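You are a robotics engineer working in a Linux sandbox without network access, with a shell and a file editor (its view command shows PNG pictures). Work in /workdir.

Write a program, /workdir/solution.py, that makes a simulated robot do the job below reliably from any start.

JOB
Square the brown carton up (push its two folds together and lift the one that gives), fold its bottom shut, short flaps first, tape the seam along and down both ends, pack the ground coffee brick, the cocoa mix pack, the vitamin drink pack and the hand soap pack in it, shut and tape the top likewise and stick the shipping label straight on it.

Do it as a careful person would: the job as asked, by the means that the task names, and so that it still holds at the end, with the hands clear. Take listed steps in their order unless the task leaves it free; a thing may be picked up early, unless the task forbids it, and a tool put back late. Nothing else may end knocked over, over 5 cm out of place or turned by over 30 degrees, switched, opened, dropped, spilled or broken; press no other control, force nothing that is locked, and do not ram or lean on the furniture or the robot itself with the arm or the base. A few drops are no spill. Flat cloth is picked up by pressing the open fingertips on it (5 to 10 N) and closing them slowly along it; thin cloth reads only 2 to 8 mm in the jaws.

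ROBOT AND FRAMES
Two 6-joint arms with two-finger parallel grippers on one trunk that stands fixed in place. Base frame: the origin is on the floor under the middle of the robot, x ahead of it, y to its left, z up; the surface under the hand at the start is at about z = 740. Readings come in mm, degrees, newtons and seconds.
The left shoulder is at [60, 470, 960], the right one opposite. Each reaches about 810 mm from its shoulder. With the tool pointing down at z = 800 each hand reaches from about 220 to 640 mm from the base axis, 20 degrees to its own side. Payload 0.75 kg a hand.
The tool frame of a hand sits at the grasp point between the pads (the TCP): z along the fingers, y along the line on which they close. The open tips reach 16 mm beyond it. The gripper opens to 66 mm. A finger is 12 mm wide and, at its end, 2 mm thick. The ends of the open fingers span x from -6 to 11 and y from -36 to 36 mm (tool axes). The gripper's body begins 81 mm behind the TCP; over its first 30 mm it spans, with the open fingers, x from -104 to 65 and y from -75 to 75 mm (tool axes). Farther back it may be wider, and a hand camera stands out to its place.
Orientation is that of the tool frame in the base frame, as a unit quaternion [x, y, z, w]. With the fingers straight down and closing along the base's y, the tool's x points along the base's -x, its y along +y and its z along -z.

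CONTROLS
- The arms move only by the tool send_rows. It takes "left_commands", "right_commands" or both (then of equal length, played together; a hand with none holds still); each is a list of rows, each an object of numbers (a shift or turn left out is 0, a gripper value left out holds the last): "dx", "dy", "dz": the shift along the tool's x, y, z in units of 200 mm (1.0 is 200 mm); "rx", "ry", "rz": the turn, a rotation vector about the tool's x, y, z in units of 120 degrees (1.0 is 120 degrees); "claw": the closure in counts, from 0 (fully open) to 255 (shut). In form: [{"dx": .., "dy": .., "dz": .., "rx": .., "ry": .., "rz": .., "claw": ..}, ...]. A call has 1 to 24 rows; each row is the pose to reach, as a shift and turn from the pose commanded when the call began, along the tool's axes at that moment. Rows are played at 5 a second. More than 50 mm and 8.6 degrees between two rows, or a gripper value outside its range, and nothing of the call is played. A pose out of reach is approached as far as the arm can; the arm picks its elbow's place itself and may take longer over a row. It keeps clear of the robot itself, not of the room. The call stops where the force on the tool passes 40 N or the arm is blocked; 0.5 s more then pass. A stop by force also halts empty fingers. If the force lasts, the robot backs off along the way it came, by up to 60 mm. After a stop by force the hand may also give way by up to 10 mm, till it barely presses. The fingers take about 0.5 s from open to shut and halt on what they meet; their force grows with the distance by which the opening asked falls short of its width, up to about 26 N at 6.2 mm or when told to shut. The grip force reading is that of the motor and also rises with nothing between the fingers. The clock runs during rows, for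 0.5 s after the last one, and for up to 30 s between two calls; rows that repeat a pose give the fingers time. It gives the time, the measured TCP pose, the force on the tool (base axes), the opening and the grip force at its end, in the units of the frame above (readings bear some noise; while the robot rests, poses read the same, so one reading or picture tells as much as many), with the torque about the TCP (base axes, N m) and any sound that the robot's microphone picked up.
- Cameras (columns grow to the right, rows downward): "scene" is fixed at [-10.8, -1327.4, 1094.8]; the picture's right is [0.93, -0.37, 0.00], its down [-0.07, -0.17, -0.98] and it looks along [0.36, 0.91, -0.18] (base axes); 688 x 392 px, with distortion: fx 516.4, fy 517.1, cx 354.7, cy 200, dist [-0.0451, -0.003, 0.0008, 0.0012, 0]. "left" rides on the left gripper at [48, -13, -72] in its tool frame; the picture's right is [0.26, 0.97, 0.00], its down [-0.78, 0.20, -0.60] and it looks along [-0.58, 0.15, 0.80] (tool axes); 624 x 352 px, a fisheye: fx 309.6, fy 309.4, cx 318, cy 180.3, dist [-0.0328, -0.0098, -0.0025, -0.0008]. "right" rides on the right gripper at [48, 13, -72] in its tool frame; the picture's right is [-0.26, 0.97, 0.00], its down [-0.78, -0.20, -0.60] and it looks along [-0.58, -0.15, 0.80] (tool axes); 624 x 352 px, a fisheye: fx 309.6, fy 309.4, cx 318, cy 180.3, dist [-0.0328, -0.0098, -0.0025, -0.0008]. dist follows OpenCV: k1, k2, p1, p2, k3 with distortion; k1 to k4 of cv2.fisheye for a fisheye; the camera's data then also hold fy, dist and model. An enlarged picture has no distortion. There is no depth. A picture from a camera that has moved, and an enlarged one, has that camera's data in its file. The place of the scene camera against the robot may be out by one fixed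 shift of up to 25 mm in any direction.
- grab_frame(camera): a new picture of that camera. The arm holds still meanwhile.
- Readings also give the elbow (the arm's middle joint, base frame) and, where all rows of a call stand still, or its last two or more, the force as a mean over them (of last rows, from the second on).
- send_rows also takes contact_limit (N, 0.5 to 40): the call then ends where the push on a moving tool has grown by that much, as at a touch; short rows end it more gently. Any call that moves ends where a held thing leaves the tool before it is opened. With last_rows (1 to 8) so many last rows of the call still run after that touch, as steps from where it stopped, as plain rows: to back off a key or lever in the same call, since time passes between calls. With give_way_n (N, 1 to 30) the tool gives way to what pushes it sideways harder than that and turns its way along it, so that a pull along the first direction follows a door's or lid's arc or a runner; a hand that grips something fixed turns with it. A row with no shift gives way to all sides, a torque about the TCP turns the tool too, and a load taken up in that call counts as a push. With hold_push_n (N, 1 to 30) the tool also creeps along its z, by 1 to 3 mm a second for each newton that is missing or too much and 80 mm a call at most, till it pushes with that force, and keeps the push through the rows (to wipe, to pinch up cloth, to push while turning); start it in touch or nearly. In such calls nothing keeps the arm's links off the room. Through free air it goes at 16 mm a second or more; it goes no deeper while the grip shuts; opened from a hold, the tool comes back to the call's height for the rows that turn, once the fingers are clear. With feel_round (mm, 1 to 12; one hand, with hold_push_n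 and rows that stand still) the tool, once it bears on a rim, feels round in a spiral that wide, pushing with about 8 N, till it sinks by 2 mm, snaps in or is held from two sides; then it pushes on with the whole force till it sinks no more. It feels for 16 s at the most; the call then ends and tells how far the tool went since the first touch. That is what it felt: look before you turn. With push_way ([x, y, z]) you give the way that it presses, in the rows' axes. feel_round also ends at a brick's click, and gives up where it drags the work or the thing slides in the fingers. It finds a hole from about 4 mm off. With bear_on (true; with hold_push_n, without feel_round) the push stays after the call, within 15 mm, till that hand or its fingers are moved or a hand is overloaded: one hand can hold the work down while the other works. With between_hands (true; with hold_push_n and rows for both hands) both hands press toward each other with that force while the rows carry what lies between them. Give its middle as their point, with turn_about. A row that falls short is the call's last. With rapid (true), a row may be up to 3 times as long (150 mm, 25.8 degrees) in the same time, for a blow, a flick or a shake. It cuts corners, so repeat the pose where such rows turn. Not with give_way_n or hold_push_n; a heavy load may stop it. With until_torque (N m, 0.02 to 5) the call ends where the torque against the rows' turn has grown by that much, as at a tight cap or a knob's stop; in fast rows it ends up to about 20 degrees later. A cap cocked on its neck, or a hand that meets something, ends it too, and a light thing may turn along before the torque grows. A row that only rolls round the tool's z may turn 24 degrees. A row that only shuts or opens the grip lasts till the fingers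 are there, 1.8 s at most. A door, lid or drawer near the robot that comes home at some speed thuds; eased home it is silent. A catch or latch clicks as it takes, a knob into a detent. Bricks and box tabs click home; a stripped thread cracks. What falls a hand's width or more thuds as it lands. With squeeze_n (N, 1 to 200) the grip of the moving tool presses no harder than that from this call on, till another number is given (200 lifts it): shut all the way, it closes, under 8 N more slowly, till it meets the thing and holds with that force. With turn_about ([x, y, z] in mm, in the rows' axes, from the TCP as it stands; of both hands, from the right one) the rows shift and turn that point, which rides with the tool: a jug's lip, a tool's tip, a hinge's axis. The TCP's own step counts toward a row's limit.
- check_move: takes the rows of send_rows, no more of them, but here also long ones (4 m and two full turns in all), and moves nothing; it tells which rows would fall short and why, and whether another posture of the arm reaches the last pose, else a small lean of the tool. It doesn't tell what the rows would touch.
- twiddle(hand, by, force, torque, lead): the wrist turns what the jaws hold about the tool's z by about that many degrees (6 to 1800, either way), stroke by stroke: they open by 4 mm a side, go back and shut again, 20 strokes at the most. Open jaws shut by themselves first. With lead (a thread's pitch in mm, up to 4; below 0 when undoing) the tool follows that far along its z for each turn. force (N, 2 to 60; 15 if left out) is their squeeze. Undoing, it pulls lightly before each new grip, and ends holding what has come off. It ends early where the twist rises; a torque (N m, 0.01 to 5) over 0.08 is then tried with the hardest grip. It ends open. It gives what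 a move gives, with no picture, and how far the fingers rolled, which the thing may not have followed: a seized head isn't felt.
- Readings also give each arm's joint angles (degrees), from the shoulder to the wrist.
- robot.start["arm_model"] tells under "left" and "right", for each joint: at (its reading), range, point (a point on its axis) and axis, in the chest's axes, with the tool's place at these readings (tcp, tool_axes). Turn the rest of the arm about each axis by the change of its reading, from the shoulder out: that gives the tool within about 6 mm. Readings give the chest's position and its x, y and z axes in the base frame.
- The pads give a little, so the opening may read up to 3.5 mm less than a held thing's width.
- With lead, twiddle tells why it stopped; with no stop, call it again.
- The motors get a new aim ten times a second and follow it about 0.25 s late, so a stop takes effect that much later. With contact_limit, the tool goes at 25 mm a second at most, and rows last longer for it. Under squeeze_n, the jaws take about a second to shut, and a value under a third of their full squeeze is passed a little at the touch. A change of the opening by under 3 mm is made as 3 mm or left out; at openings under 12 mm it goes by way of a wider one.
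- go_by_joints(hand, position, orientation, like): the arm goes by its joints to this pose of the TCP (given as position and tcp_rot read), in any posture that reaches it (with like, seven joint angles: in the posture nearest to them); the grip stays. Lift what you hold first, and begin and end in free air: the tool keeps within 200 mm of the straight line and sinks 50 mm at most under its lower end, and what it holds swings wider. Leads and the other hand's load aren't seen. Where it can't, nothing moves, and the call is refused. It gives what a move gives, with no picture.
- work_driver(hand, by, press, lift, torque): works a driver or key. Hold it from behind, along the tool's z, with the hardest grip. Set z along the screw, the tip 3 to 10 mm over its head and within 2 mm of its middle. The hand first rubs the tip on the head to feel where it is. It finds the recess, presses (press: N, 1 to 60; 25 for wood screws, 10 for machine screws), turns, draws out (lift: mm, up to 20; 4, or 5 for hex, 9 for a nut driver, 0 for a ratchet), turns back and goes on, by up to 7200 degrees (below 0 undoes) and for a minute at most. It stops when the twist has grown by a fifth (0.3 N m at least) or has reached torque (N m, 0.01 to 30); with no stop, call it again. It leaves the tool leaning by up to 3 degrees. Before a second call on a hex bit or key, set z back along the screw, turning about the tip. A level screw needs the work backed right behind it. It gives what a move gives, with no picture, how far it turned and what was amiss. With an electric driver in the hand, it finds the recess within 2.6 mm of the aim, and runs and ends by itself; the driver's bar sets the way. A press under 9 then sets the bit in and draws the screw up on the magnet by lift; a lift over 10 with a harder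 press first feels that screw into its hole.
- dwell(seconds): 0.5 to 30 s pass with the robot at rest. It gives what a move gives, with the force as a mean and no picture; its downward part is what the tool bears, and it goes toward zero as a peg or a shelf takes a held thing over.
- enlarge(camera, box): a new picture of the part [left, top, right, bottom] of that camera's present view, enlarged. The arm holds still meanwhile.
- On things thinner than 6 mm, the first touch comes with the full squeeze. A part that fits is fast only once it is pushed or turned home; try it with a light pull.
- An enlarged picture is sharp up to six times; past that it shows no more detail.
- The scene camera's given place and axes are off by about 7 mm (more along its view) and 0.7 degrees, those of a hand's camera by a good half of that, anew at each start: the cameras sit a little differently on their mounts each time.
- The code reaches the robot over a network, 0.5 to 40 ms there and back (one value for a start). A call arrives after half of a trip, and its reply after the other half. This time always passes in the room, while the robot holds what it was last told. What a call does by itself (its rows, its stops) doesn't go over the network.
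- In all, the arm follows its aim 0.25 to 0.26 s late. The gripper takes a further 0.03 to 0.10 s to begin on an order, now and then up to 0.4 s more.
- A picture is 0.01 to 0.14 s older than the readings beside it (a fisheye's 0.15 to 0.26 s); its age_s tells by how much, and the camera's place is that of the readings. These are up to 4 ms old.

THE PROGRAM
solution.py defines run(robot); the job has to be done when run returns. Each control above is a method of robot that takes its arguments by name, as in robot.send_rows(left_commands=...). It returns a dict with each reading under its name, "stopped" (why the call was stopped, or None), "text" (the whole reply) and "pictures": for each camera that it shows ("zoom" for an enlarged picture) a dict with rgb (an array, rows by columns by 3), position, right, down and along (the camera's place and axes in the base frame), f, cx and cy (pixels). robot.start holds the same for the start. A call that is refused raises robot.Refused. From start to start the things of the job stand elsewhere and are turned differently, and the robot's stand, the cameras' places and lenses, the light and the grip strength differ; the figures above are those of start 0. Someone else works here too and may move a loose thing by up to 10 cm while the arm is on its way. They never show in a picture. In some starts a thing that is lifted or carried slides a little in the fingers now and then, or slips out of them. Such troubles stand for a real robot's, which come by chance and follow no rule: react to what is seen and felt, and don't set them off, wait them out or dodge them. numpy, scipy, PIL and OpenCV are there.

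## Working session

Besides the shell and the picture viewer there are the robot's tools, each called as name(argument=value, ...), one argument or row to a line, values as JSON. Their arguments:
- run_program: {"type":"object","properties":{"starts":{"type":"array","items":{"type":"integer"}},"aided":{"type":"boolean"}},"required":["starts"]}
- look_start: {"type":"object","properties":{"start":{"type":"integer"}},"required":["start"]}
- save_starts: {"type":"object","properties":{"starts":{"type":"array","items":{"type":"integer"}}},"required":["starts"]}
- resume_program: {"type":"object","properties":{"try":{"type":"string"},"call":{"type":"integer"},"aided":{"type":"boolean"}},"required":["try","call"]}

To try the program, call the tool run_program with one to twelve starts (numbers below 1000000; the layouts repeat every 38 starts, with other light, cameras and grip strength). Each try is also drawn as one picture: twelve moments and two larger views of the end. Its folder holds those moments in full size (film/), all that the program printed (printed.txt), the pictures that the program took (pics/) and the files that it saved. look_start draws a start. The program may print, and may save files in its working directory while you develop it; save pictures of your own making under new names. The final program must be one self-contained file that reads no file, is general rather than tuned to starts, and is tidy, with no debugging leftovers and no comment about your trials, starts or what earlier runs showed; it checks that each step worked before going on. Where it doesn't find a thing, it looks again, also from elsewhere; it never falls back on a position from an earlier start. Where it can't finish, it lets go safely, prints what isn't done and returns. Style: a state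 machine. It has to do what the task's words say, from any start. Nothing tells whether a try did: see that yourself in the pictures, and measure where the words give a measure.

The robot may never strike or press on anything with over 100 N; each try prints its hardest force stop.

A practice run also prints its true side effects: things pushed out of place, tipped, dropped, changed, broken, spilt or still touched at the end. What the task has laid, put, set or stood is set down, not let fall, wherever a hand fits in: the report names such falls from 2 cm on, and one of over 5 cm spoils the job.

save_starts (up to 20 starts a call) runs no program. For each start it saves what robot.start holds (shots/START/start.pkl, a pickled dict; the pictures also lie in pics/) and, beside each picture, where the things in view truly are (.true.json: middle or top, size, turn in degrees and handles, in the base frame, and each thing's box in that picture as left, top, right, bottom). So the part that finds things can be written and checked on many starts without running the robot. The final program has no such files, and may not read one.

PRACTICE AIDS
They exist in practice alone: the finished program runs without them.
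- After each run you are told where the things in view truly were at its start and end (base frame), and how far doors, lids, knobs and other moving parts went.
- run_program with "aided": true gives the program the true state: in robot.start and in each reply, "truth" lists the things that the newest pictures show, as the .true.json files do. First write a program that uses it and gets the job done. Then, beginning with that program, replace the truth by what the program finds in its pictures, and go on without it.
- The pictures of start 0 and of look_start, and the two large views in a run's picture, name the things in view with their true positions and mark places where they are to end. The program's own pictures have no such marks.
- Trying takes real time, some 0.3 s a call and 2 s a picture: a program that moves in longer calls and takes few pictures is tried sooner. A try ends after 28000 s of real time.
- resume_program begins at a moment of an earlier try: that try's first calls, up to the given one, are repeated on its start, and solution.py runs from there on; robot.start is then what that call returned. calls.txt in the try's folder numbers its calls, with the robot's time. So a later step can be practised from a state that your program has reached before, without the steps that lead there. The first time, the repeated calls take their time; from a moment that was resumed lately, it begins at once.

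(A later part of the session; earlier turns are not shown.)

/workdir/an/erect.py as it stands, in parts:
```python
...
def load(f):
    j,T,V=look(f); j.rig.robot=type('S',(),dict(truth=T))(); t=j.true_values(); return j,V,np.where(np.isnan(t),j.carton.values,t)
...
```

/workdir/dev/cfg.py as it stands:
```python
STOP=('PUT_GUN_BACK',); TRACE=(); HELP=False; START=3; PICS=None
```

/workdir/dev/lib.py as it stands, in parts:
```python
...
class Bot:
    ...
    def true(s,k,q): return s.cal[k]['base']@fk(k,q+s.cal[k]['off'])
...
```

```bash
cd /workdir; cat src/h_*.py
```

```text
# ---------------------------------------------------------------------------------------------
# Handling
# ---------------------------------------------------------------------------------------------

class Worker(Planner):
    """The pieces of handwork that the job is made of."""

    def withdraw(self, sides, back=25, up=30, step=15):
        """Takes hands off what they touch."""
        for side in sides:
            self.rig[side].exert()
        self.rig.move({side: self.reachable(side, shift(backed(self.rig[side].goal(), back), up * Z)) for side in sides}, step)

    def reachable(self, side, M):
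        """M, or, if the arm would be stretched there, a pose that is nearer to the shoulder."""
        return shift(M, max(0, reach(side, M) - 585) * 1.1 * toward_shoulder(side, M[:3, 3]))

    def drag(self, options, force):
        """Presses the shut fingers on something and slides it along, each hand by the handiest of its ways."""
        rig = self.rig
        ways = {side: self.approach(side, [[shift(way[0], 25 * Z)] + way for way in options[side]], SHUT)[1:]
                for side in options}
        rig.settle(*ways)
        rig.move({side: way[0] for side, way in ways.items()}, 9)
        for side in ways:
            rig[side].exert(-force * Z, EDGE)
        rig.stay(ways)
        rig.move({side: way[1:] for side, way in ways.items()}, 13)
        self.withdraw(ways, 0, 35)

    def nudge(self, pack):
        side, way = self.nudge_plan(pack)
        self.rest(other(side))
        self.drag({side: [way]}, 6)
        pack.values[:2] += (way[1] - way[0])[:2, 3]
        if side == RIGHT:
            self.rest(RIGHT)

    def take(self, thing, grip):
        """Picks a pack or the gun up. Returns False if it no longer lies where it was seen."""
        rig, side, last = self.rig, thing.hand, thing.values.copy()
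        self.approach(side, [[backed(thing.frame() @ grip, 50), thing.frame() @ grip]], thing.opening)
        if self.measure(thing, self.look(side), (14, 8, 4, 3)) < FITS or norm(thing.values - last) > 12:
            thing.values = last
            return False
        M = thing.frame() @ grip
        rig.move({side: backed(M, 27)}, 15)
        rig.settle(side)
        rig.move({side: M}, 9)
        miss = at(inv(rig[side].tool()), M[:3, 3]) * (1, 0, 1)
        rig.grip(side, SHUT, squeeze_n=thing.squeeze)
        if not thing.thickness - 6 < rig[side].width < thing.thickness + 3:
            raise Trouble(f"the {thing.name} is not in the jaws")
        rig[side].held = Held(thing, rig[side], pose(miss) @ inv(grip))
        rig.move({side: self.reachable(side, shift(M, 55 * Z))}, 10)
        return True

    def set_down(self, thing, M, height=55):
        """Lowers a thing in the hand till its frame is at M, and lets go of it."""
        rig, side = self.rig, thing.hand
        held = rig[side].held
        self.approach(side, [[shift(held.hand_for(M), height * Z), held.hand_for(M)]], step=28)
        rig.settle(side)
        if self.measure(held, self.look(side), (12, 7, 4, 3)) < FITS:
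            held.values[:] = 0
        rig.move({side: shift(held.hand_for(M), 15 * Z)}, 15)
        rig.settle(side)
        rig.move({side: shift(held.hand_for(M), -Z)}, 6)
        thing.values = vec(*held.frame()[:2, 3], yaw_of(held.frame()))
        rig[side].held = None
        rig.grip(side, thing.opening, 3, squeeze_n=FULL_SQUEEZE)
        self.withdraw([side], 50, 0)

    def meet_folds(self, wall, higher):
        """Brings the fingertips to the lying carton's two folds. At a flat one, the table tells the height."""
        rig, carton = self.rig, self.carton

        def hands(gap, height=0.0):
            return {LEFT: shift(fixed_fold_stop(carton, wall, gap), height * Z),
                    RIGHT: shift(rising_fold_push(carton, wall, gap), height * Z)}

        for side in SIDES:
            later = [M for hand, M in squaring_ways(carton) if hand == side]
            self.approach(side, [[hands(16, 30)[side], hands(0)[side]] + later[1:]], SHUT)
        rig.move(hands(10, 7), 12)
        rig.settle(*SIDES)
        if carton.stance == "flat":
            for side in SIDES:
                rig[side].exert(-3 * Z, EDGE)
            rig.move({LEFT: hands(6)[LEFT], RIGHT: hands(6, -4.5)[RIGHT]}, 4)
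            higher += rig[RIGHT].lag()[2] - 1.5
            rig[RIGHT].exert()
            rig.move({RIGHT: hands(5, higher)[RIGHT]}, 3)
            rig.settle(RIGHT, within=0.8, along=Z)
        rig.move({LEFT: hands(0)[LEFT], RIGHT: hands(0, higher)[RIGHT]}, 3)

    def push_open(self, first):
        """Pushes the folds together and lifts the one that gives, till the walls stand upright."""
        rig, carton = self.rig, self.carton

        def squeeze(wall, share=1.0):
            push = share * np.interp(wall, (7, 14, 25, 45, 90), (16, 13, 9, 5, 3)) * carton.frame()[:3, 0]
            rig[LEFT].exert(push - np.interp(wall, (25, 62), (3, 0)) * Z, EDGE)
            rig[RIGHT].exert(-push - np.interp(wall, (45, 90), (0, 8)) * Z, EDGE)

        def apart():
            return norm(at(rig[LEFT].tool(), EDGE) - at(rig[RIGHT].tool(), EDGE))

        def go(*walls, step=7):
            rig.move({LEFT: [fixed_fold_stop(carton, wall) for wall in walls],
                      RIGHT: [rising_fold_push(carton, wall) for wall in walls]}, step)

        for share in (0.5, 1):
            squeeze(first, share)
            rig.stay(SIDES, 2)
        before = apart()
        for wall in (wall for wall in (7, 14, 25, 35, 45, 54, 62, 69, 75, 83, 90) if wall > first + 3):
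            squeeze(wall)
            go(wall)
            if wall == 35 and first < 10 and apart() > before - 7:
                go(20, 4, step=12)
                raise Trouble("the carton did not open")
        carton.stance, carton.values[Carton.WALL] = "tube", 90

    def lean_over(self):
        """Leans the walls over as far as they go, so that they spring back to about square."""
        rig, carton = self.rig, self.carton
        rig[LEFT].exert()
        rig[RIGHT].exert(-10 * Z - 2 * carton.frame()[:3, 0], EDGE)
        rig.move({LEFT: fixed_fold_stop(carton, 90, 35), RIGHT: rising_fold_push(carton, 96)}, 12)
        self.rest(LEFT)
        rig.move({RIGHT: [rising_fold_push(carton, wall) for wall in (105, 115, 125, 137)]}, 11)
        rig[RIGHT].exert(-4 * Z, EDGE)
        rig.move({RIGHT: [rising_fold_push(carton, wall) for wall in (125, 112, 100, 90)]}, 11)
        rig[RIGHT].exert()
        rig.move({RIGHT: [shift(rising_fold_push(carton, 85, gap), up * Z) for gap, up in ((3, 4), (14, 14), (30, 45))]}, 7)
        carton.values[Carton.WALL] = 84

    def pinch(self, poses):
        """Shuts the jaws on flaps, and moves the hands to where the flaps lie flat in the jaws."""
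        self.rig.stay(poses, 2, dict.fromkeys(poses, SHUT), squeeze_n=FULL_SQUEEZE)
        self.rig.move(poses, 7)
        for side in poses:
            if not 0.8 < self.rig[side].width < 8:
                raise Trouble(f"the {side} hand has no flap in its jaws")

    def quarter_turn(self):
        """Lifts the lying tube by its upper bottom flap, and stands it on its top flaps."""
        rig, carton, arm = self.rig, self.carton, self.rig[RIGHT]
        standing = carton.moved(self.closing_spot, "upturned", flaps=(0, 0, 0, -8))
        pinches = [[flap_pinch(carton, Carton.LEFT_FLAP, angle, -20, 54 * Z, leant(-X, lean, -X)) for angle in (0, -20)]
                   for lean in (20, 10, 30)]
        way = self.approach(RIGHT, [[shift(backed(M, 48), 8 * Z), backed(M, 30), M, bent, shift(bent, 65 * Z)]
                                    for M, bent in pinches], 50)
        end = standing.flap(Carton.RIGHT_FLAP, -10) @ inv(carton.flap(Carton.LEFT_FLAP, -20)) @ way[3]
        rig.move({RIGHT: way[1:3]}, 12)
        self.pinch({RIGHT: way[3]})
        arm.held = Held(standing, arm, inv(end) @ standing.frame())
        rig.move({RIGHT: way[4]}, 12)
        self.approach(RIGHT, [[shift(end, 45 * Z), end]], step=24)
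        rig.settle(RIGHT)
        rig.move({RIGHT: [shift(end, 15 * Z), shift(end, -2 * Z)]}, 7)
        carton.stance, carton.values = standing.stance, standing.values
        rig.grip(RIGHT, 44, 3)
        arm.held = None
        self.withdraw([RIGHT], 60, 0)

    def spread_at(self, spot):
        """Takes the standing carton by both long flaps, draws it to a spot, trues it up and spreads those flaps."""
        rig, carton = self.rig, self.carton
        stages = [carton.moved(carton.values[:3] + share * (spot - carton.values[:3])) for share in np.linspace(0, 1, 5)]
        if carton.stance == "upturned":
            stages += [carton.moved(spot, wall=wall) for wall in (90 + 10 * np.sign(90 - carton.values[Carton.WALL]), 90)]
        ways = {}
        for side in SIDES:
            angle = min(carton.values[Carton.LONG_FLAP[side]], -14)
            ways[side] = [long_flap_pinch(carton, side)] + [long_flap_pinch(stage, side, angle) for stage in stages]
            ways[side] += [long_flap_pinch(stages[-1], side, spread) for spread in (-45, -60, -75, -55, -36)]
            self.approach(side, [[backed(ways[side][0], 50)] + ways[side]], 44)
        rig.settle(*SIDES)
        rig.move({side: way[0] for side, way in ways.items()}, 12)
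        self.pinch({side: way[1] for side, way in ways.items()})
        rig.move({side: way[2:] for side, way in ways.items()}, 12)
        carton.values = np.r_[stages[-1].values[:Carton.LEFT_FLAP], -35, -35]
        rig.stay(SIDES, 3, dict.fromkeys(SIDES, 40))
        self.withdraw(SIDES, 55, 0)

    def fold_short(self, flap):
        """Bends a short flap inward in the jaws, then presses it well past level so that it stays low."""
        rig, carton, arm = self.rig, self.carton, self.rig[RIGHT]
        first = max(carton.values[flap], 8)
        start = short_flap_pinch(carton, flap, carton.values[flap])
        bends = [short_flap_pinch(carton, flap, angle) for angle in np.linspace(first, 60, 4)]
        stages = np.array([(61, 58, 14), (61, 58, 14), (64, 57, 16), (68, 55, 20), (72, 51, 26), (76, 45, 33), (81, 37, 40),
                           (87, 28, 46), (94, 19, 50), (102, 13, 50), (110, 8, 50), (117, 6, 50), (124, 5, 50), (124, 5, 50)])
        presses = [short_flap_press(carton, flap, *stage) for stage in stages]
        leaves = [shift(short_flap_press(carton, flap, bend, 5, 50), up * Z) for bend, up in ((100, 10), (90, 105))]
        self.approach(RIGHT, [[backed(start, 45), start] + bends + presses], 60)
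        rig.move({RIGHT: start}, 12)
        self.pinch({RIGHT: bends[0]})
        rig.move({RIGHT: bends[1:]}, 8)
        arm.exert(-3 * Z, END)
        rig.play({RIGHT: arm.follow(presses, arm.goal_q)}, {RIGHT: list(stages[:, 2])})
        arm.exert()
        rig.move({RIGHT: leaves}, 15)
        carton.values[flap] = 75

    def fold_long(self, side):
        """Pushes a long flap down from outside, and keeps it down."""
        rig, carton, flap = self.rig, self.carton, Carton.LONG_FLAP[side]
        outward = SIGN[side] * carton.mouth()[:3, 1]
        way = [long_flap_push(carton, side, angle) for angle in np.linspace(carton.values[flap] - 6, 90, 9)]
        self.approach(side, [[shift(way[0], 30 * outward)] + way], SHUT)
        rig.move({side: way[:-3]}, 8)
        rig[side].exert(-4 * Z - 3 * outward, END)
        rig.move({side: way[-3:-1]}, 6)
        rig[side].exert(-9 * Z, END)
        rig.move({side: way[-1]}, 5)
        carton.values[flap] = 90

    def hold_shorts(self):
        rig, carton = self.rig, self.carton
        way = self.approach(LEFT, [short_flaps_hold(carton)], OPEN)
        rig.move({LEFT: way[1]}, 14)
        for force, M in ((4, way[2]), (8, way[3])):
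            rig[LEFT].exert(-force * Z, END)
            rig.move({LEFT: M}, 6)
        carton.values[[Carton.FAR, Carton.NEAR]] = 95

    def span_seam(self):
        """The left hand takes over holding both long flaps down."""
        rig, carton = self.rig, self.carton
        rig[LEFT].exert()
        rig.move({LEFT: shift(rig[LEFT].goal(), 15 * carton.mouth()[:3, 1] + 75 * Z)}, 12)
        carton.values[Carton.LEFT_FLAP] = 50
        way = self.approach(LEFT, [[seam_span(carton, height) for height in (75, 55, 3)]], OPEN)
        rig.move({LEFT: way[1]}, 12)
        rig[LEFT].exert(-14 * Z, END)
        rig.move({LEFT: way[2]}, 7)
        carton.values[Carton.LEFT_FLAP] = 90
        rig[RIGHT].exert()
        rig.move({RIGHT: shift(rig[RIGHT].goal(), -70 * carton.mouth()[:3, 1] + 70 * Z)}, 18)

    def roll(self, push, *places, step=8):
        """Moves the gun's roller through places (along, height, tilt) while it presses (along, up)."""
        arm, mouth = self.rig[RIGHT], self.carton.mouth()
        arm.exert(mouth[:3, :3] @ vec(push[0], 0, push[1]), arm.held.in_tool()[:3, 3])
        self.rig.move({RIGHT: [arm.held.hand_for(gun_at(self.carton, *place)) for place in places]}, step, 3)

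    def aim_gun(self, place):
        """The gun pivots in the jaws. The left camera shows how far the roller is off the seam by that."""
        rig, held = self.rig, self.rig[RIGHT].held
        across = np.arange(-80.0, 81)
        band = np.stack(np.meshgrid(np.arange(-16, 5, 4), [-9], across, indexing="ij"), -1).reshape(6, -1, 3)
        for _ in range(5):
            self.roll((0, 0), place, step=10)
            rig.settle(RIGHT, within=3)
            view = self.look(LEFT)[0]
            profile = sample(view.tint("orange"), view.project(at(held.frame(), band))).mean(0)
            match = np.convolve(profile, np.repeat((-1, 1, -1), (8, 48, 8)) / 48, "same")
            aside = across[match.argmax()] if match.max() > 0.3 else 0
            print("   aim", aside) #DEV
            held.values[4] += math.degrees(aside / norm(GUN_GRIP[:3, 3]))
            if match.max() > 0.5 and abs(aside) < 6:
                return
        raise Trouble("the gun's roller is not to be seen")

    def tape_far_end(self):
        """Draws the tape up the far wall and onto the flaps, which the left hand holds down."""
        rig, carton, held = self.rig, self.carton, self.rig[RIGHT].held
        twin = carton.changed(carton.values)
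        self.measure(twin, self.look(LEFT), (20, 12, 7, 4, 3), plain=0.5)
        carton.values[:3] = twin.values[:3]
        held.values[4] = -8
        self.approach(RIGHT, [[held.hand_for(gun_at(carton, *place)) for place in TAPE_WAY]], step=24)
        self.aim_gun((140, 32, 85))
        self.roll((0, 0), (145, 0, 85), (145, -48, 85), step=15)
        rig.settle(RIGHT, within=3)
        self.roll((-4, 0), (114, -48, 85), step=6)
        self.roll((-4, 1), (114, -8, 85), step=5)
        self.roll((-2, 1), (118, 8, 85), (120, 30, 85), step=6)
        self.aim_gun((98, 32, 84))
        self.roll((-1, -4), (92, 12, 83), (65, 10, 82), step=6)
        held.taken = held.taken @ pose((at(inv(carton.mouth()), held.frame()[:3, 3])[2] - 13) * X)

    def tape_near_end(self):
        """The left hand steps aside. The roller goes over the near edge, presses it, and goes down the wall."""
        rig, carton = self.rig, self.carton
        self.withdraw([LEFT], 25, 25)
        way = self.approach(LEFT, [[side_hold(carton, 30), side_hold(carton, 3)]], SHUT)
        rig[LEFT].exert(-14 * Z, END)
        rig.move({LEFT: way[1]}, 7)
        lowest = at(carton.mouth(), (-125, 0, -50))
        tilt = np.clip(math.degrees(math.atan2(PLATFORM[1] - lowest[2], lowest[0] - PLATFORM[0])), 27, 40)
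        self.roll((-1, -4), (0, 9, 77), (-112, 9, 68), step=10)
        self.roll((-1, -2), (-128, 9, 66), step=4)
        self.roll((0, 0), (-142, 6, 62), (-140, -5, 42), step=7)
        self.roll((4, 0), (-121, -5, 40), step=6)
        self.roll((0, 0), (-138, -5, 40), (-138, -11, tilt), step=8)
        self.roll((6, 0), (-118, -11, tilt), step=6)
        self.roll((6, -1), (-118, -46, tilt), step=4)
        self.roll((4, 0), (-124, -50, 58), step=5)
        self.roll((0, 0), (-140, -35, 58), (-150, 80, 50), step=15)
        self.withdraw([LEFT], 40, 30)

    def tape_shares(self):
        """How much of the tape's three stretches the right camera finds in place."""
        mouth, shares = self.carton.mouth(), []
        legs = {end: at(mouth, [(end * 114, v, z) for v in (-8, 0, 8) for z in range(-36, -11, 4)]) for end in (1, -1)}
        seam = at(mouth, [(a, v, 2) for v in (-8, 8) for a in range(-100, 101, 10)])
        for points, offsets in ((legs[1], itertools.product((80, 120), [-190], (40, 90, 140))),
                                (legs[-1], itertools.product((-90, -140), [-170], (90, 140, 190))),
                                (seam, itertools.product((-120, 0), (-120, -200), [280]))):
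            self.gaze(RIGHT, points, [mouth[:3, :3] @ offset for offset in offsets])
            view = self.look(RIGHT)[0]
            shares.append(sample(view.tint("orange"), view.project(points[view.sees(points)])).mean())
        print("   tape", np.round(np.array(shares) * 100)) #DEV
        return shares

    def half_turn(self):
        """Both hands press on the long walls, lift the carton, roll it over and set it on its taped bottom."""
        rig, carton = self.rig, self.carton
        turned = carton.moved(carton.values[:3], "upright", 180 - carton.values[Carton.WALL], [0] * 4)
        ways = {side: half_turn_way(carton, side) for side in SIDES}

        def go(first, last, step):
            rig.move({side: way[first:last] for side, way in ways.items()}, step, 4.5)

        for side in SIDES:
            self.approach(side, [ways[side]], OPEN)
        go(1, 2, 10)
        rig.settle(*SIDES)
        for side in SIDES:
            rig[side].exert(-10 * SIGN[side] * carton.mouth()[:3, 1], TIP)
        go(2, 3, 2)
        go(3, -3, 10)
        go(-3, -2, 6)
        carton.stance, carton.values = turned.stance, turned.values
        for side in SIDES:
            rig[side].exert()
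        go(-2, None, 10)

    def stow(self, pack):
        """Lowers the pack in the left hand into the carton, and lets go of it close over the floor."""
        rig, arm = self.rig, self.rig[LEFT]
        held = arm.held
        self.approach(LEFT, [packing_way(self.carton, pack, inv(held.in_tool()))], step=28)
        rig.settle(LEFT)
        if self.measure(held, self.look(LEFT), (12, 7, 4, 3)) < FITS:
            held.values[:] = 0
        way = packing_way(self.carton, pack, inv(held.in_tool()))
        rig.move({LEFT: way[1]}, 14)
        rig.settle(LEFT)
        rig.move({LEFT: way[2:]}, 9)
        pack.values, pack.floor = vec(*held.frame()[:2, 3], yaw_of(held.frame())), TABLE + Carton.FLOOR
        arm.held, pack.packed = None, True
        rig.grip(LEFT, pack.thickness + 7, 3, squeeze_n=FULL_SQUEEZE)
        rig.move({LEFT: [backed(way[-1], 25)] + way[1::-1]}, 14)
```

```bash
cd /workdir; cat src/i_*.py; cat dev/dev.py; cat dev/exp.py
```

```text
# ---------------------------------------------------------------------------------------------
# The state machine
# ---------------------------------------------------------------------------------------------

class State(Enum):
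    LOOK_ROUND = auto()
    MAKE_ROOM = auto()
    SLIDE_CARTON = auto()
    SQUARE_UP = auto()
    STAND_UP = auto()
    SET_RIGHT = auto()
    FOLD_SHORT_FLAPS = auto()
    FOLD_LONG_FLAPS = auto()
    FETCH_GUN = auto()
    TAPE_SEAM = auto()
    PUT_GUN_BACK = auto()
    CHECK_TAPE = auto()
    TURN_OVER = auto()
    PACK = auto()
    DONE = auto()


class Job(Worker):
    """Each state has a method of its name, which returns the next state."""

    def __init__(self, robot):
        super().__init__(robot)
        self.state, self.visits = State.LOOK_ROUND, Counter()

    def run(self):
        while self.state is not State.DONE:
            self.visits[self.state] += 1
            self.state = self.step()

    def step(self):
        return getattr(self, self.state.name.lower())()

    def look_round(self):
        for side in SIDES:
            self.rig.wake(side)
        self.survey()
        self.choose_spots()
        self.rest(RIGHT)
        return State.MAKE_ROOM

    def make_room(self):
        zones = self.work_zones()
        waiting = [pack for pack in self.packs if clearance(skin(pack.boxes(), 15), zones) < -6]
        if not waiting:
            self.rest(LEFT)
            return State.SLIDE_CARTON
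        move = self.next_to_park(waiting)
        if move is None:
            self.nudge(waiting[0])
            self.locate(waiting[0], LEFT)
        elif self.take(*move[:2]):
            self.set_down(move[0], move[0].frame(move[2]))
        else:
            self.locate(move[0], LEFT)
        return State.MAKE_ROOM

    def slide_carton(self):
        carton = self.carton
        self.locate(carton, RIGHT)
        stages = self.slide_plan()
        middle = carton.middle()
        if len(stages) == 2 and norm(stages[1].values[:2] - carton.values[:2]) < 15:
            return State.SQUARE_UP
        if len(stages) == 2 or norm(stages[1].middle() - middle) > 35:
            self.drag({RIGHT: drag_ways(RIGHT, [at(stage.frame(), (10, 0, 8)) for stage in stages[:2]])}, 8)
            carton.values = stages[1].values
        else:
            stages = stages[:-1][:6]
            across = rot(Z, -wrap(stages[-1].values[2] - carton.values[2]) / 2) @ Y
            points = {side: at(inv(carton.frame()), (middle + SIGN[side] * 95 * across) * (1, 1, 0) + (TABLE + 8) * Z)
                      for side in SIDES}
            self.drag({side: drag_ways(side, [at(stage.frame(), points[side]) for stage in stages]) for side in SIDES}, 8)
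            carton.values = stages[-1].values
            self.rest(LEFT)
        return State.SLIDE_CARTON

    def square_up(self):
        carton = self.carton
        wall = 2 if carton.stance == "flat" else carton.values[Carton.WALL]
        self.meet_folds(wall, (0, -1, 1)[(self.visits[self.state] - 1) % 3])
        self.push_open(wall)
        self.lean_over()
        self.inspect(RIGHT, [carton.moved(carton.values[:3], "tube", wall) for wall in (55, 28)] +
                     [carton.moved(carton.values[:3], "flat", 2)])
        return State.STAND_UP if carton.values[Carton.WALL] > 68 else State.SQUARE_UP

    def stand_up(self):
        self.quarter_turn()
        return State.SET_RIGHT

    def set_right(self):
        self.inspect(RIGHT)
        if self.carton.stance == "upright" and not all(pack.packed for pack in self.packs):
            self.spread_at(self.packing_spot)
            self.rest(LEFT)
            return State.PACK
        self.spread_at(self.closing_spot)
        self.rest(LEFT)
        return State.FOLD_SHORT_FLAPS

    def fold_short_flaps(self):
        self.inspect(RIGHT)
        for flap in (Carton.FAR, Carton.NEAR):
            if self.carton.values[flap] < 50:
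                self.fold_short(flap)
                return State.FOLD_SHORT_FLAPS
        return State.FOLD_LONG_FLAPS

    def fold_long_flaps(self):
        self.rest(RIGHT)
        self.hold_shorts()
        self.fold_long(RIGHT)
        self.withdraw([LEFT], 90, 15)
        self.fold_long(LEFT)
        self.span_seam()
        return State.FETCH_GUN

    def fetch_gun(self):
        self.inspect(RIGHT)
        self.locate(self.gun, RIGHT)
        return State.TAPE_SEAM if self.take(self.gun, GUN_GRIP) else State.FETCH_GUN

    def tape_seam(self):
        self.tape_far_end()
        self.tape_near_end()
        return State.PUT_GUN_BACK

    def put_gun_back(self):
        self.rest(LEFT)
        self.rig[RIGHT].held.values[:] = 0
        self.set_down(self.gun, self.gun.frame())
        return State.CHECK_TAPE

    def check_tape(self):
        self.inspect(RIGHT)
        self.tape_shares()
        return State.TURN_OVER if self.carton.stance == "upturned" else State.DONE

    def turn_over(self):
        self.half_turn()
        self.rest(LEFT)
        return State.SET_RIGHT

    def pack(self):
        pack = next((pack for pack in self.packs if not pack.packed), None)
        if pack is None:
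            self.rest(LEFT)
            return State.SET_RIGHT
        self.inspect(RIGHT)
        self.rest(RIGHT)
        grip = self.packing_grip(pack)
        if grip is None:
            self.nudge(pack)
            self.locate(pack, LEFT)
        elif self.take(pack, grip):
            self.stow(pack)
        else:
            self.locate(pack, LEFT)
        return State.PACK
from exp import *
import cfg
def true_place(T,t):
    if isinstance(t,Pack): a=T[t.name]; return vec(*a['centre'][:2],a['yaw'])
    if isinstance(t,Carton): a=T['brown carton']; return vec(*a['centre'][:2],a['yaw'])
    if isinstance(t,Feeder): a=T['shipping label']; return vec(*a['centre'][:2],a['yaw']+90)
    a=T['red tape gun']; return vec(*at(flat_pose(*a['centre'][:2],a['yaw']),[142,-51,0])[:2],a['yaw'])
def i_(v): return str(np.round(v).astype(int).tolist()).replace(' ','')
class DevRig(Rig):
    def send(s,steps,options):
        try: Rig.send(s,steps,options)
        finally: DevRig.job.trace(steps)
class Dev(Job):
    def say(s,*a): print(f'  {s.rig.robot.n}',*a,flush=True)
    def look(s,*sides):
        spy=s.rig.robot; V=Job.look(s,*sides)
        meta=[dict(side=v.arm.side,png=cv2.imencode('.png',spy.pics[v.arm.side]['rgb'])[1],f=v.focus[0],fy=v.focus[1],cx=v.middle[0],cy=v.middle[1],dist=v.distortion[-2::-1]) for i,v in enumerate(V)]
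        os.makedirs('looks',exist_ok=True); pickle.dump((snapshot(s),meta),open(f'looks/{spy.n:04d}.pkl','wb')); return V
    def measure(s,thing,views,*a,**k):
        v0=thing.values.copy(); ok=Job.measure(s,thing,views,*a,**k); T=s.rig.robot.truth; e=''
        try:
            if isinstance(thing,Held): e='err'+i_(at(thing.frame(),at(inv(thing.thing.frame()),thing.thing.middle()))-T[thing.name.replace('tape gun','red tape gun')]['centre'])
            elif isinstance(thing,Carton) and s.carton.stance!='flat': return ok
            else: d=thing.values[:3]-true_place(T,thing); d[2]=wrap(d[2],180); e='err'+i_(d)
        except KeyError: pass
        s.say('see',thing.name[:6],('' if ok>FITS else 'BAD ')+'%d/%d'%s.support,i_(thing.values),'by',i_(thing.values-v0),e); return ok
    def true_carton(s):
        T=s.rig.robot.truth; a=T.get('brown carton')
        if not a: return ''
        o=f"T{i_(a['centre'])} yaw {a['yaw']:.0f} tilt {a['tilt']:.0f} "
        o+=' '.join(f"{n.split()[2][0]}{n.split()[3][0].upper()}{v['now']:.0f}" for n,v in sorted(T.items()) if 'now' in v and n.startswith('brown') and abs(v['now'])>.9 and ('wall' not in n or 'left' in n))
        return o
    def zoom(s,P,w=80,name=None):
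        spy=s.rig.robot; c=pickle.load(open(f'/workdir/shots/{cfg.START}/start.pkl','rb'))['pictures']['scene']; d=P-c['position']; z=d@c['along']
        x,y=c['cx']+c['f']*(d@c['right'])/z,c['cy']+c['f']*(d@c['down'])/z
        r=spy.robot.enlarge(camera='scene',box=[int(x-w/2),int(y-w*.4),int(x+w/2),int(y+w*.4)]); spy.n+=1
        cv2.imwrite(f'v_{name or spy.n}.png',r['pictures']['zoom']['rgb'][...,::-1])
    def trace(s,steps):
        spy=s.rig.robot
        if s.state.name not in cfg.TRACE: return
        if cfg.PICS and (P:=cfg.PICS(s,steps)) is not None: s.zoom(P)
        F=inv(s.carton.frame() if s.carton.lies() else s.carton.mouth()); o=''
        for k in steps: a=s.rig[k]; o+=f"{k[0]}{i_(at(F@a.tool(),END))} lag{i_(F[:3,:3]@a.lag())} F{i_(F[:3,:3]@a.force)} w{a.width:.0f} "
        h=s.rig[RIGHT].held
        if h and h.name=='tape gun' and RIGHT in steps:
            t=spy.truth['red tape gun']; G=h.frame(); c=at(G,[-142,51,0]); e=unit(vec(*t['centre'])-t['handles'][0]); a=unit(c-at(G,[-235,34,0]))
            R=turn_matrix(np.degrees(np.cross(a,e))); tr=vec(*t['centre'])+R@(G[:3,3]-c)
            tv=s.true_values(); C=s.carton.moved(tv[:3]).mouth(); Ft=inv(C); ar=s.rig[RIGHT]
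            s.say('roller',i_(at(F,G[:3,3])),'true',i_(at(Ft,tr)),'tilt %.0f'%np.degrees(np.arctan2(-(R@G[:3,0])[2],(Ft[:3,:3]@R@G[:3,0])[0])),'lag',i_(F[:3,:3]@ar.lag()),'F',i_(F[:3,:3]@ar.force),'box',i_(np.r_[at(F,C[:3,3])[:2],tv[2]-s.carton.values[2],spy.truth['brown carton']['centre'][2]%100])); return
        s.say(o,s.true_carton())
    def step(s):
        DevRig.job=s; s.rig.__class__=DevRig
        spy=s.rig.robot; os.makedirs('ck',exist_ok=True); open(f'ck/{spy.n:04d}_{s.state.name}_t{spy.clock:.0f}.pkl','wb').write(snapshot(s))
        print(f'{spy.n} t={spy.clock:.0f} {s.state.name}',flush=True)
        if s.state.name in cfg.STOP and spy.n!=s.first: raise SystemError('stop')
        return Job.step(s)
    def true_values(s):
        T=s.rig.robot.truth; a=T['brown carton']; c=s.carton; th=T['brown carton left wall']['now']
        if c.lies(): return np.r_[a['centre'][:2],a['yaw'],th,0,0,0,0]
        end='top' if c.stance=='upright' else 'bottom'; yaw=wrap(a['yaw'],180); th=180-th if end=='top' else th; sn,cs=sincos(th)
        mid=vec(*a['centre'])-rot(Z,yaw)@vec(75*cs,75*sn+1.8,0); names=('right','left','front','back') if end=='top' else ('left','right','front','back')
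        return np.r_[mid[:2],yaw,th,[T.get(f'brown carton {n} {end} flap',{'now':np.nan})['now'] for n in names]]
    def inspect(s,side,guesses=()):
        try: Job.inspect(s,side,guesses)
        except Trouble as e:
            if not cfg.HELP: raise
            s.say('NOT SEEN',e)
        t=s.true_values(); s.say('inspected',i_(s.carton.values),'err',i_(np.nan_to_num(s.carton.values-t)),'tilt',s.rig.robot.truth['brown carton']['tilt'])
        if cfg.HELP: s.carton.values=np.where(np.isnan(t),s.carton.values,t)
def load_ck(f):
    j,truth=pickle.load(open(f,'rb'))
    class R: start=pickle.load(open('/workdir/shots/0/start.pkl','rb'))
    n=Job(R)
    for a,b in [(j,n),(j.rig,n.rig)]+list(zip(j.things(),n.things()))+[(j.rig[k],n.rig[k]) for k in SIDES]:
        for k,v in b.__dict__.items(): a.__dict__.setdefault(k,v)
    if j.packing_spot is None and j.closing_spot is not None:
        keep=j.closing_spot,j.squaring_spot; j.choose_spots(); j.closing_spot,j.squaring_spot=keep
    return j,truth
def run(robot):
    if robot.start.get('clock',0)>0:
        def d(f):
            if abs(int(f.split('_t')[-1][:-4])-robot.start['clock'])>4: return 1e9
            j=pickle.load(open(f,'rb'))[0]; return round(sum(norm(j.rig[k].reported[:3,3]-robot.start[k+'_position']) for k in SIDES),1) if 'left_position' in robot.start else 0
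        f=min(sorted(glob.glob('/workdir/runs/*/ck/*'),reverse=True),key=d); j,truth=load_ck(f); print(d(f),end=' ')
        if d(f)>8: raise Exception('no checkpoint')
        print('from',f); j.rig.robot=Spy(robot,int(f.split('/')[-1][:4]),truth); j.visits.clear()
    else: j=Dev(Spy(robot))
    j.first=j.rig.robot.n
    try: j.run()
    except SystemError: pass
import trial
if hasattr(trial,'patch'): trial.patch(Dev)
"""Practice harness round job.Job: checkpoints, logs of the views, comparison with the truth."""
import pickle, time, os, glob, importlib
import job
from job import *
np.set_printoptions(precision=1,suppress=True,linewidth=190)
class Spy:
    def __init__(s,robot,n=0,truth=None):
        s.robot=robot; s.n=n; s.start=robot.start; s.Refused=robot.Refused; s.truth=truth or {}; s.fresh=set(); s.pics={}; s.clock=robot.start.get('clock',0); s.note(robot.start)
    def note(s,r):
        if 'truth' in r:
            for t in r['truth']: s.truth[t['name']]=t
            s.fresh={t['name'] for t in r['truth']}
        s.clock=r.get('clock',s.clock)
    def __getattr__(s,name):
        def f(**kw):
            s.n+=1; r=getattr(s.robot,name)(**kw); s.note(r); s.pics.update(r.get('pictures') or {})
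            for l in r['text'].split('\n'):
                if l.startswith(('stopped','heard')) or 'out of reach' in l or 'itself' in l: print(f'   ! {s.n} {l[:130]}')
            return r
        return f
def snapshot(j):
    spy=j.rig.robot; j.rig.robot=None; b=pickle.dumps((j,spy.truth)); j.rig.robot=spy; return b
def run(robot):
    import dev
    dev.run(robot)
```

```bash
cd /workdir; grep -n "label" -i dev/steps.py | head -20; cat sh.sh vs.sh; cat dev/off.py dev/draw.py an/insp.py an/tapes.py
```

```text
#!/bin/bash
# usage: sh.sh [number of runs] [grep -v pattern] : newest runs' prints
for n in $(ls /workdir/runs | cut -d_ -f1 | sort -u | tail -${1:-1}); do
for d in /workdir/runs/${n}_*; do echo "== $(basename $d)"; cat $d/out.txt $d/printed.txt | grep -Ev "${2:-^$}|^  File|^    [a-z^~]|^    +[~^]" | cut -c1-170; done; done
#!/bin/bash
cd /workdir; python - "$@" <<'P'
import sys,glob; sys.path.insert(0,'dev')
from draw import *
n=sorted(glob.glob('runs/*'))[-1][:8]; F=sorted(glob.glob(n+'*/v_*.png')); w=int(sys.argv[2]) if len(sys.argv)>2 else 500
ims=[cv2.imread(f)[...,::-1] for f in F]; sheet([cv2.resize(i,(w,w*2//3),interpolation=cv2.INTER_AREA) for i in ims],int(sys.argv[1])); print([f[-9:] for f in F])
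P
"""offline helpers"""
import sys; sys.path.insert(0,'/workdir/dev')
from draw import *
import dev, pickle, glob, time, os
np.set_printoptions(precision=1,suppress=True,linewidth=190)
def look(f,rig=None):
    b,meta=pickle.load(open(f,'rb')); j,truth=pickle.loads(b); d=os.path.dirname(os.path.dirname(f)); V=[]
    if rig is not None:
        for k in SIDES: rig[k].q=j.rig[k].q; rig[k].width=j.rig[k].width; rig[k].opening=j.rig[k].opening; rig[k].held=j.rig[k].held
    for m in meta:
        V.append(View(dict(m,rgb=cv2.imdecode(m['png'],1)),rig or j.rig,m['side']))
    return j,truth,V
def survey(d,n=8):
    F=sorted(glob.glob(f'/workdir/runs/{d}/looks/*.pkl'))[:n]; j,T,V=look(F[0])
    for f in F[1:]: _,T,v=look(f,j.rig); V+=v
    for k in SIDES: j.rig[k].card=card_chroma([v for v in V if v.arm.side==k])
    return j,T,V
from dev import true_place, i_
from job import *
from PIL import Image
def overlay(view,things,scale=1,screens=(),radius=4,plain=0,tint=None):
    im=view.rgb.copy()
    if tint: im=im*.4+view.tint(tint)[...,None]*150
    im[cv2.Canny(view.free.astype(np.uint8)*255,1,2)>0]=(0,0,255)
    im=cv2.resize(im.clip(0,255).astype(np.uint8),None,fx=scale,fy=scale,interpolation=cv2.INTER_CUBIC)
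    for t in things:
        o=Outline(view,t,[b for u in things if u is not t for b in u.boxes()]+list(screens))
        if len(o.pixels)<4: continue
        off,ok=o.edges(radius,plain)
        for p,d,k in zip(o.pixels,off,ok): cv2.circle(im,tuple(int(x) for x in np.round((p+.5)*scale-.5)),1,(0,255,0) if k and abs(d)<1.5 else (255,0,255),-1)
    return im
def sheet(ims,cols,f='/workdir/pics/s.png',scale=1):
    ims=list(ims); ims+=[0*ims[0]]*(-len(ims)%cols); im=np.vstack([np.hstack(ims[i:i+cols]) for i in range(0,len(ims),cols)])
    Image.fromarray(cv2.resize(im,None,fx=scale,fy=scale,interpolation=cv2.INTER_AREA)).save(f)
def ortho(views,z,screens=()):
    P=np.stack(np.meshgrid(np.arange(1000,50,-4.),np.arange(800,-1000,-4.),[z],indexing='ij'),-1)[:,:,0]; S=[]
    for v in views:
        c=sample(v.rgb,v.project(P)); c[~v.sees(P.reshape(-1,3),screens).reshape(P.shape[:2])]=np.nan; S.append(c)
    import warnings
    with warnings.catch_warnings():
        warnings.simplefilter('ignore'); im=np.nan_to_num(np.nanmedian(S,0)).astype(np.uint8)
    for x in range(100,1000,100): im[(1000-x)//4,::4]=255
    for y in range(-900,800,100): im[::4 if y else 1,(800-y)//4]=255
    return im
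import sys,re; sys.path.insert(0,'/workdir/an')
from erect import *
def cases(pat):
    for d in sorted(glob.glob('/workdir/runs/'+pat)):
        st=''
        for l in open(d+'/out.txt'):
            m=re.match(r'\d+ t=\d+ (\w+)',l)
            if m: st=m[1]
            m=re.match(r' +(\d+) inspected',l)
            if m: yield d.split('/')[-1],st,f'{d}/looks/{int(m[1]):04d}.pkl'
if __name__=='__main__':
    ims=[]
    for d,st,f in cases('084_start[013]*'):
        if st not in ('FOLD_SHORT_FLAPS','PACK'): continue
        j,V,t=load(f); c=j.carton.changed(j.carton.values); p=c.values.copy(); sh=j.measure(c,V,(30,20,12,7,4,3),plain=.15)
        if abs(c.values-t)[6]>12: print(d,i_(t),f[-8:-4],'prior',i_(p-t),'fit',i_(c.values-t),j.support)
        if abs(c.values-t)[6]>12: ims.append(overlay(V[0],[c],plain=.15))
    sheet(ims[:4],2)
import sys; sys.path.insert(0,'dev')
from dev import *
from off import look
def crop(v,png,P,w=150,h=110,k=2):
    im=cv2.imdecode(png,1); p=v.project(P); x,y=int(np.clip(p[0]-w/2,0,624-w)),int(np.clip(p[1]-h/2,0,352-h))
    return cv2.resize(im[y:y+h,x:x+w],None,fx=k,fy=k,interpolation=cv2.INTER_CUBIC)
rows=[]
for d in sys.argv[1:]:
    cks=sorted(glob.glob(d+'/ck/*')); ns=[int(os.path.basename(f)[:4]) for f in cks]+[9999]; row=[]
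    for i,f in enumerate(cks):
        if 'CHECK_TAPE' in f:
            L=[g for g in sorted(glob.glob(d+'/looks/*')) if ns[i]<int(os.path.basename(g)[:4])<=ns[i+1]][-3:]
            for g,e in zip(L,(1,-1)):
                j,V=look(g)[0],look(g)[-1]; meta=pickle.load(open(g,'rb'))[1]
                row.append(crop(V[0],meta[0]['png'],at(j.carton.mouth(),(e*114,0,-25))))
    rows.append(np.hstack(row+[row[0]*0]*(4-len(row))))
cv2.imwrite('pics/s.png',np.vstack(rows))
```

```bash
cd /workdir; ls runs/055_start*/ runs/084_start3; tail -30 runs/055_start*/printed.txt 2>/dev/null | cut -c1-200; python3 - <<'P'
import json,glob
for s in range(20):
    T={t['name']:t for t in json.load(open(glob.glob(f'shots/{s}/pics/*scene.true.json')[0]))} if glob.glob(f'shots/{s}/pics/*scene.true.json') else {}
    if s==0: print({k:{a:b for a,b in v.items() if a!='box'} for k,v in T.items() if 'label' in k})
    print(s,[(k[:8],v['centre'],v.get('yaw')) for k,v in T.items() if 'shipping' in k or 'gun' in k])
P
```

```text
runs/055_start18/:
calls.txt
film
film.png
hist.pkl
out.txt
pics
printed.txt
solution.py
v_242_z.png
v_244_z.png
v_246_z.png
v_248_z.png
v_250_z.png
v_252_z.png
v_254_z.png
v_256_z.png
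v_258_z.png

runs/084_start3:
calls.txt
ck
film
film.png
looks
out.txt
pics
printed.txt
solution.pyTraceback (most recent call last):
  File "<stdin>", line 3, in <module>
TypeError: string indices must be integers, not 'str'
```

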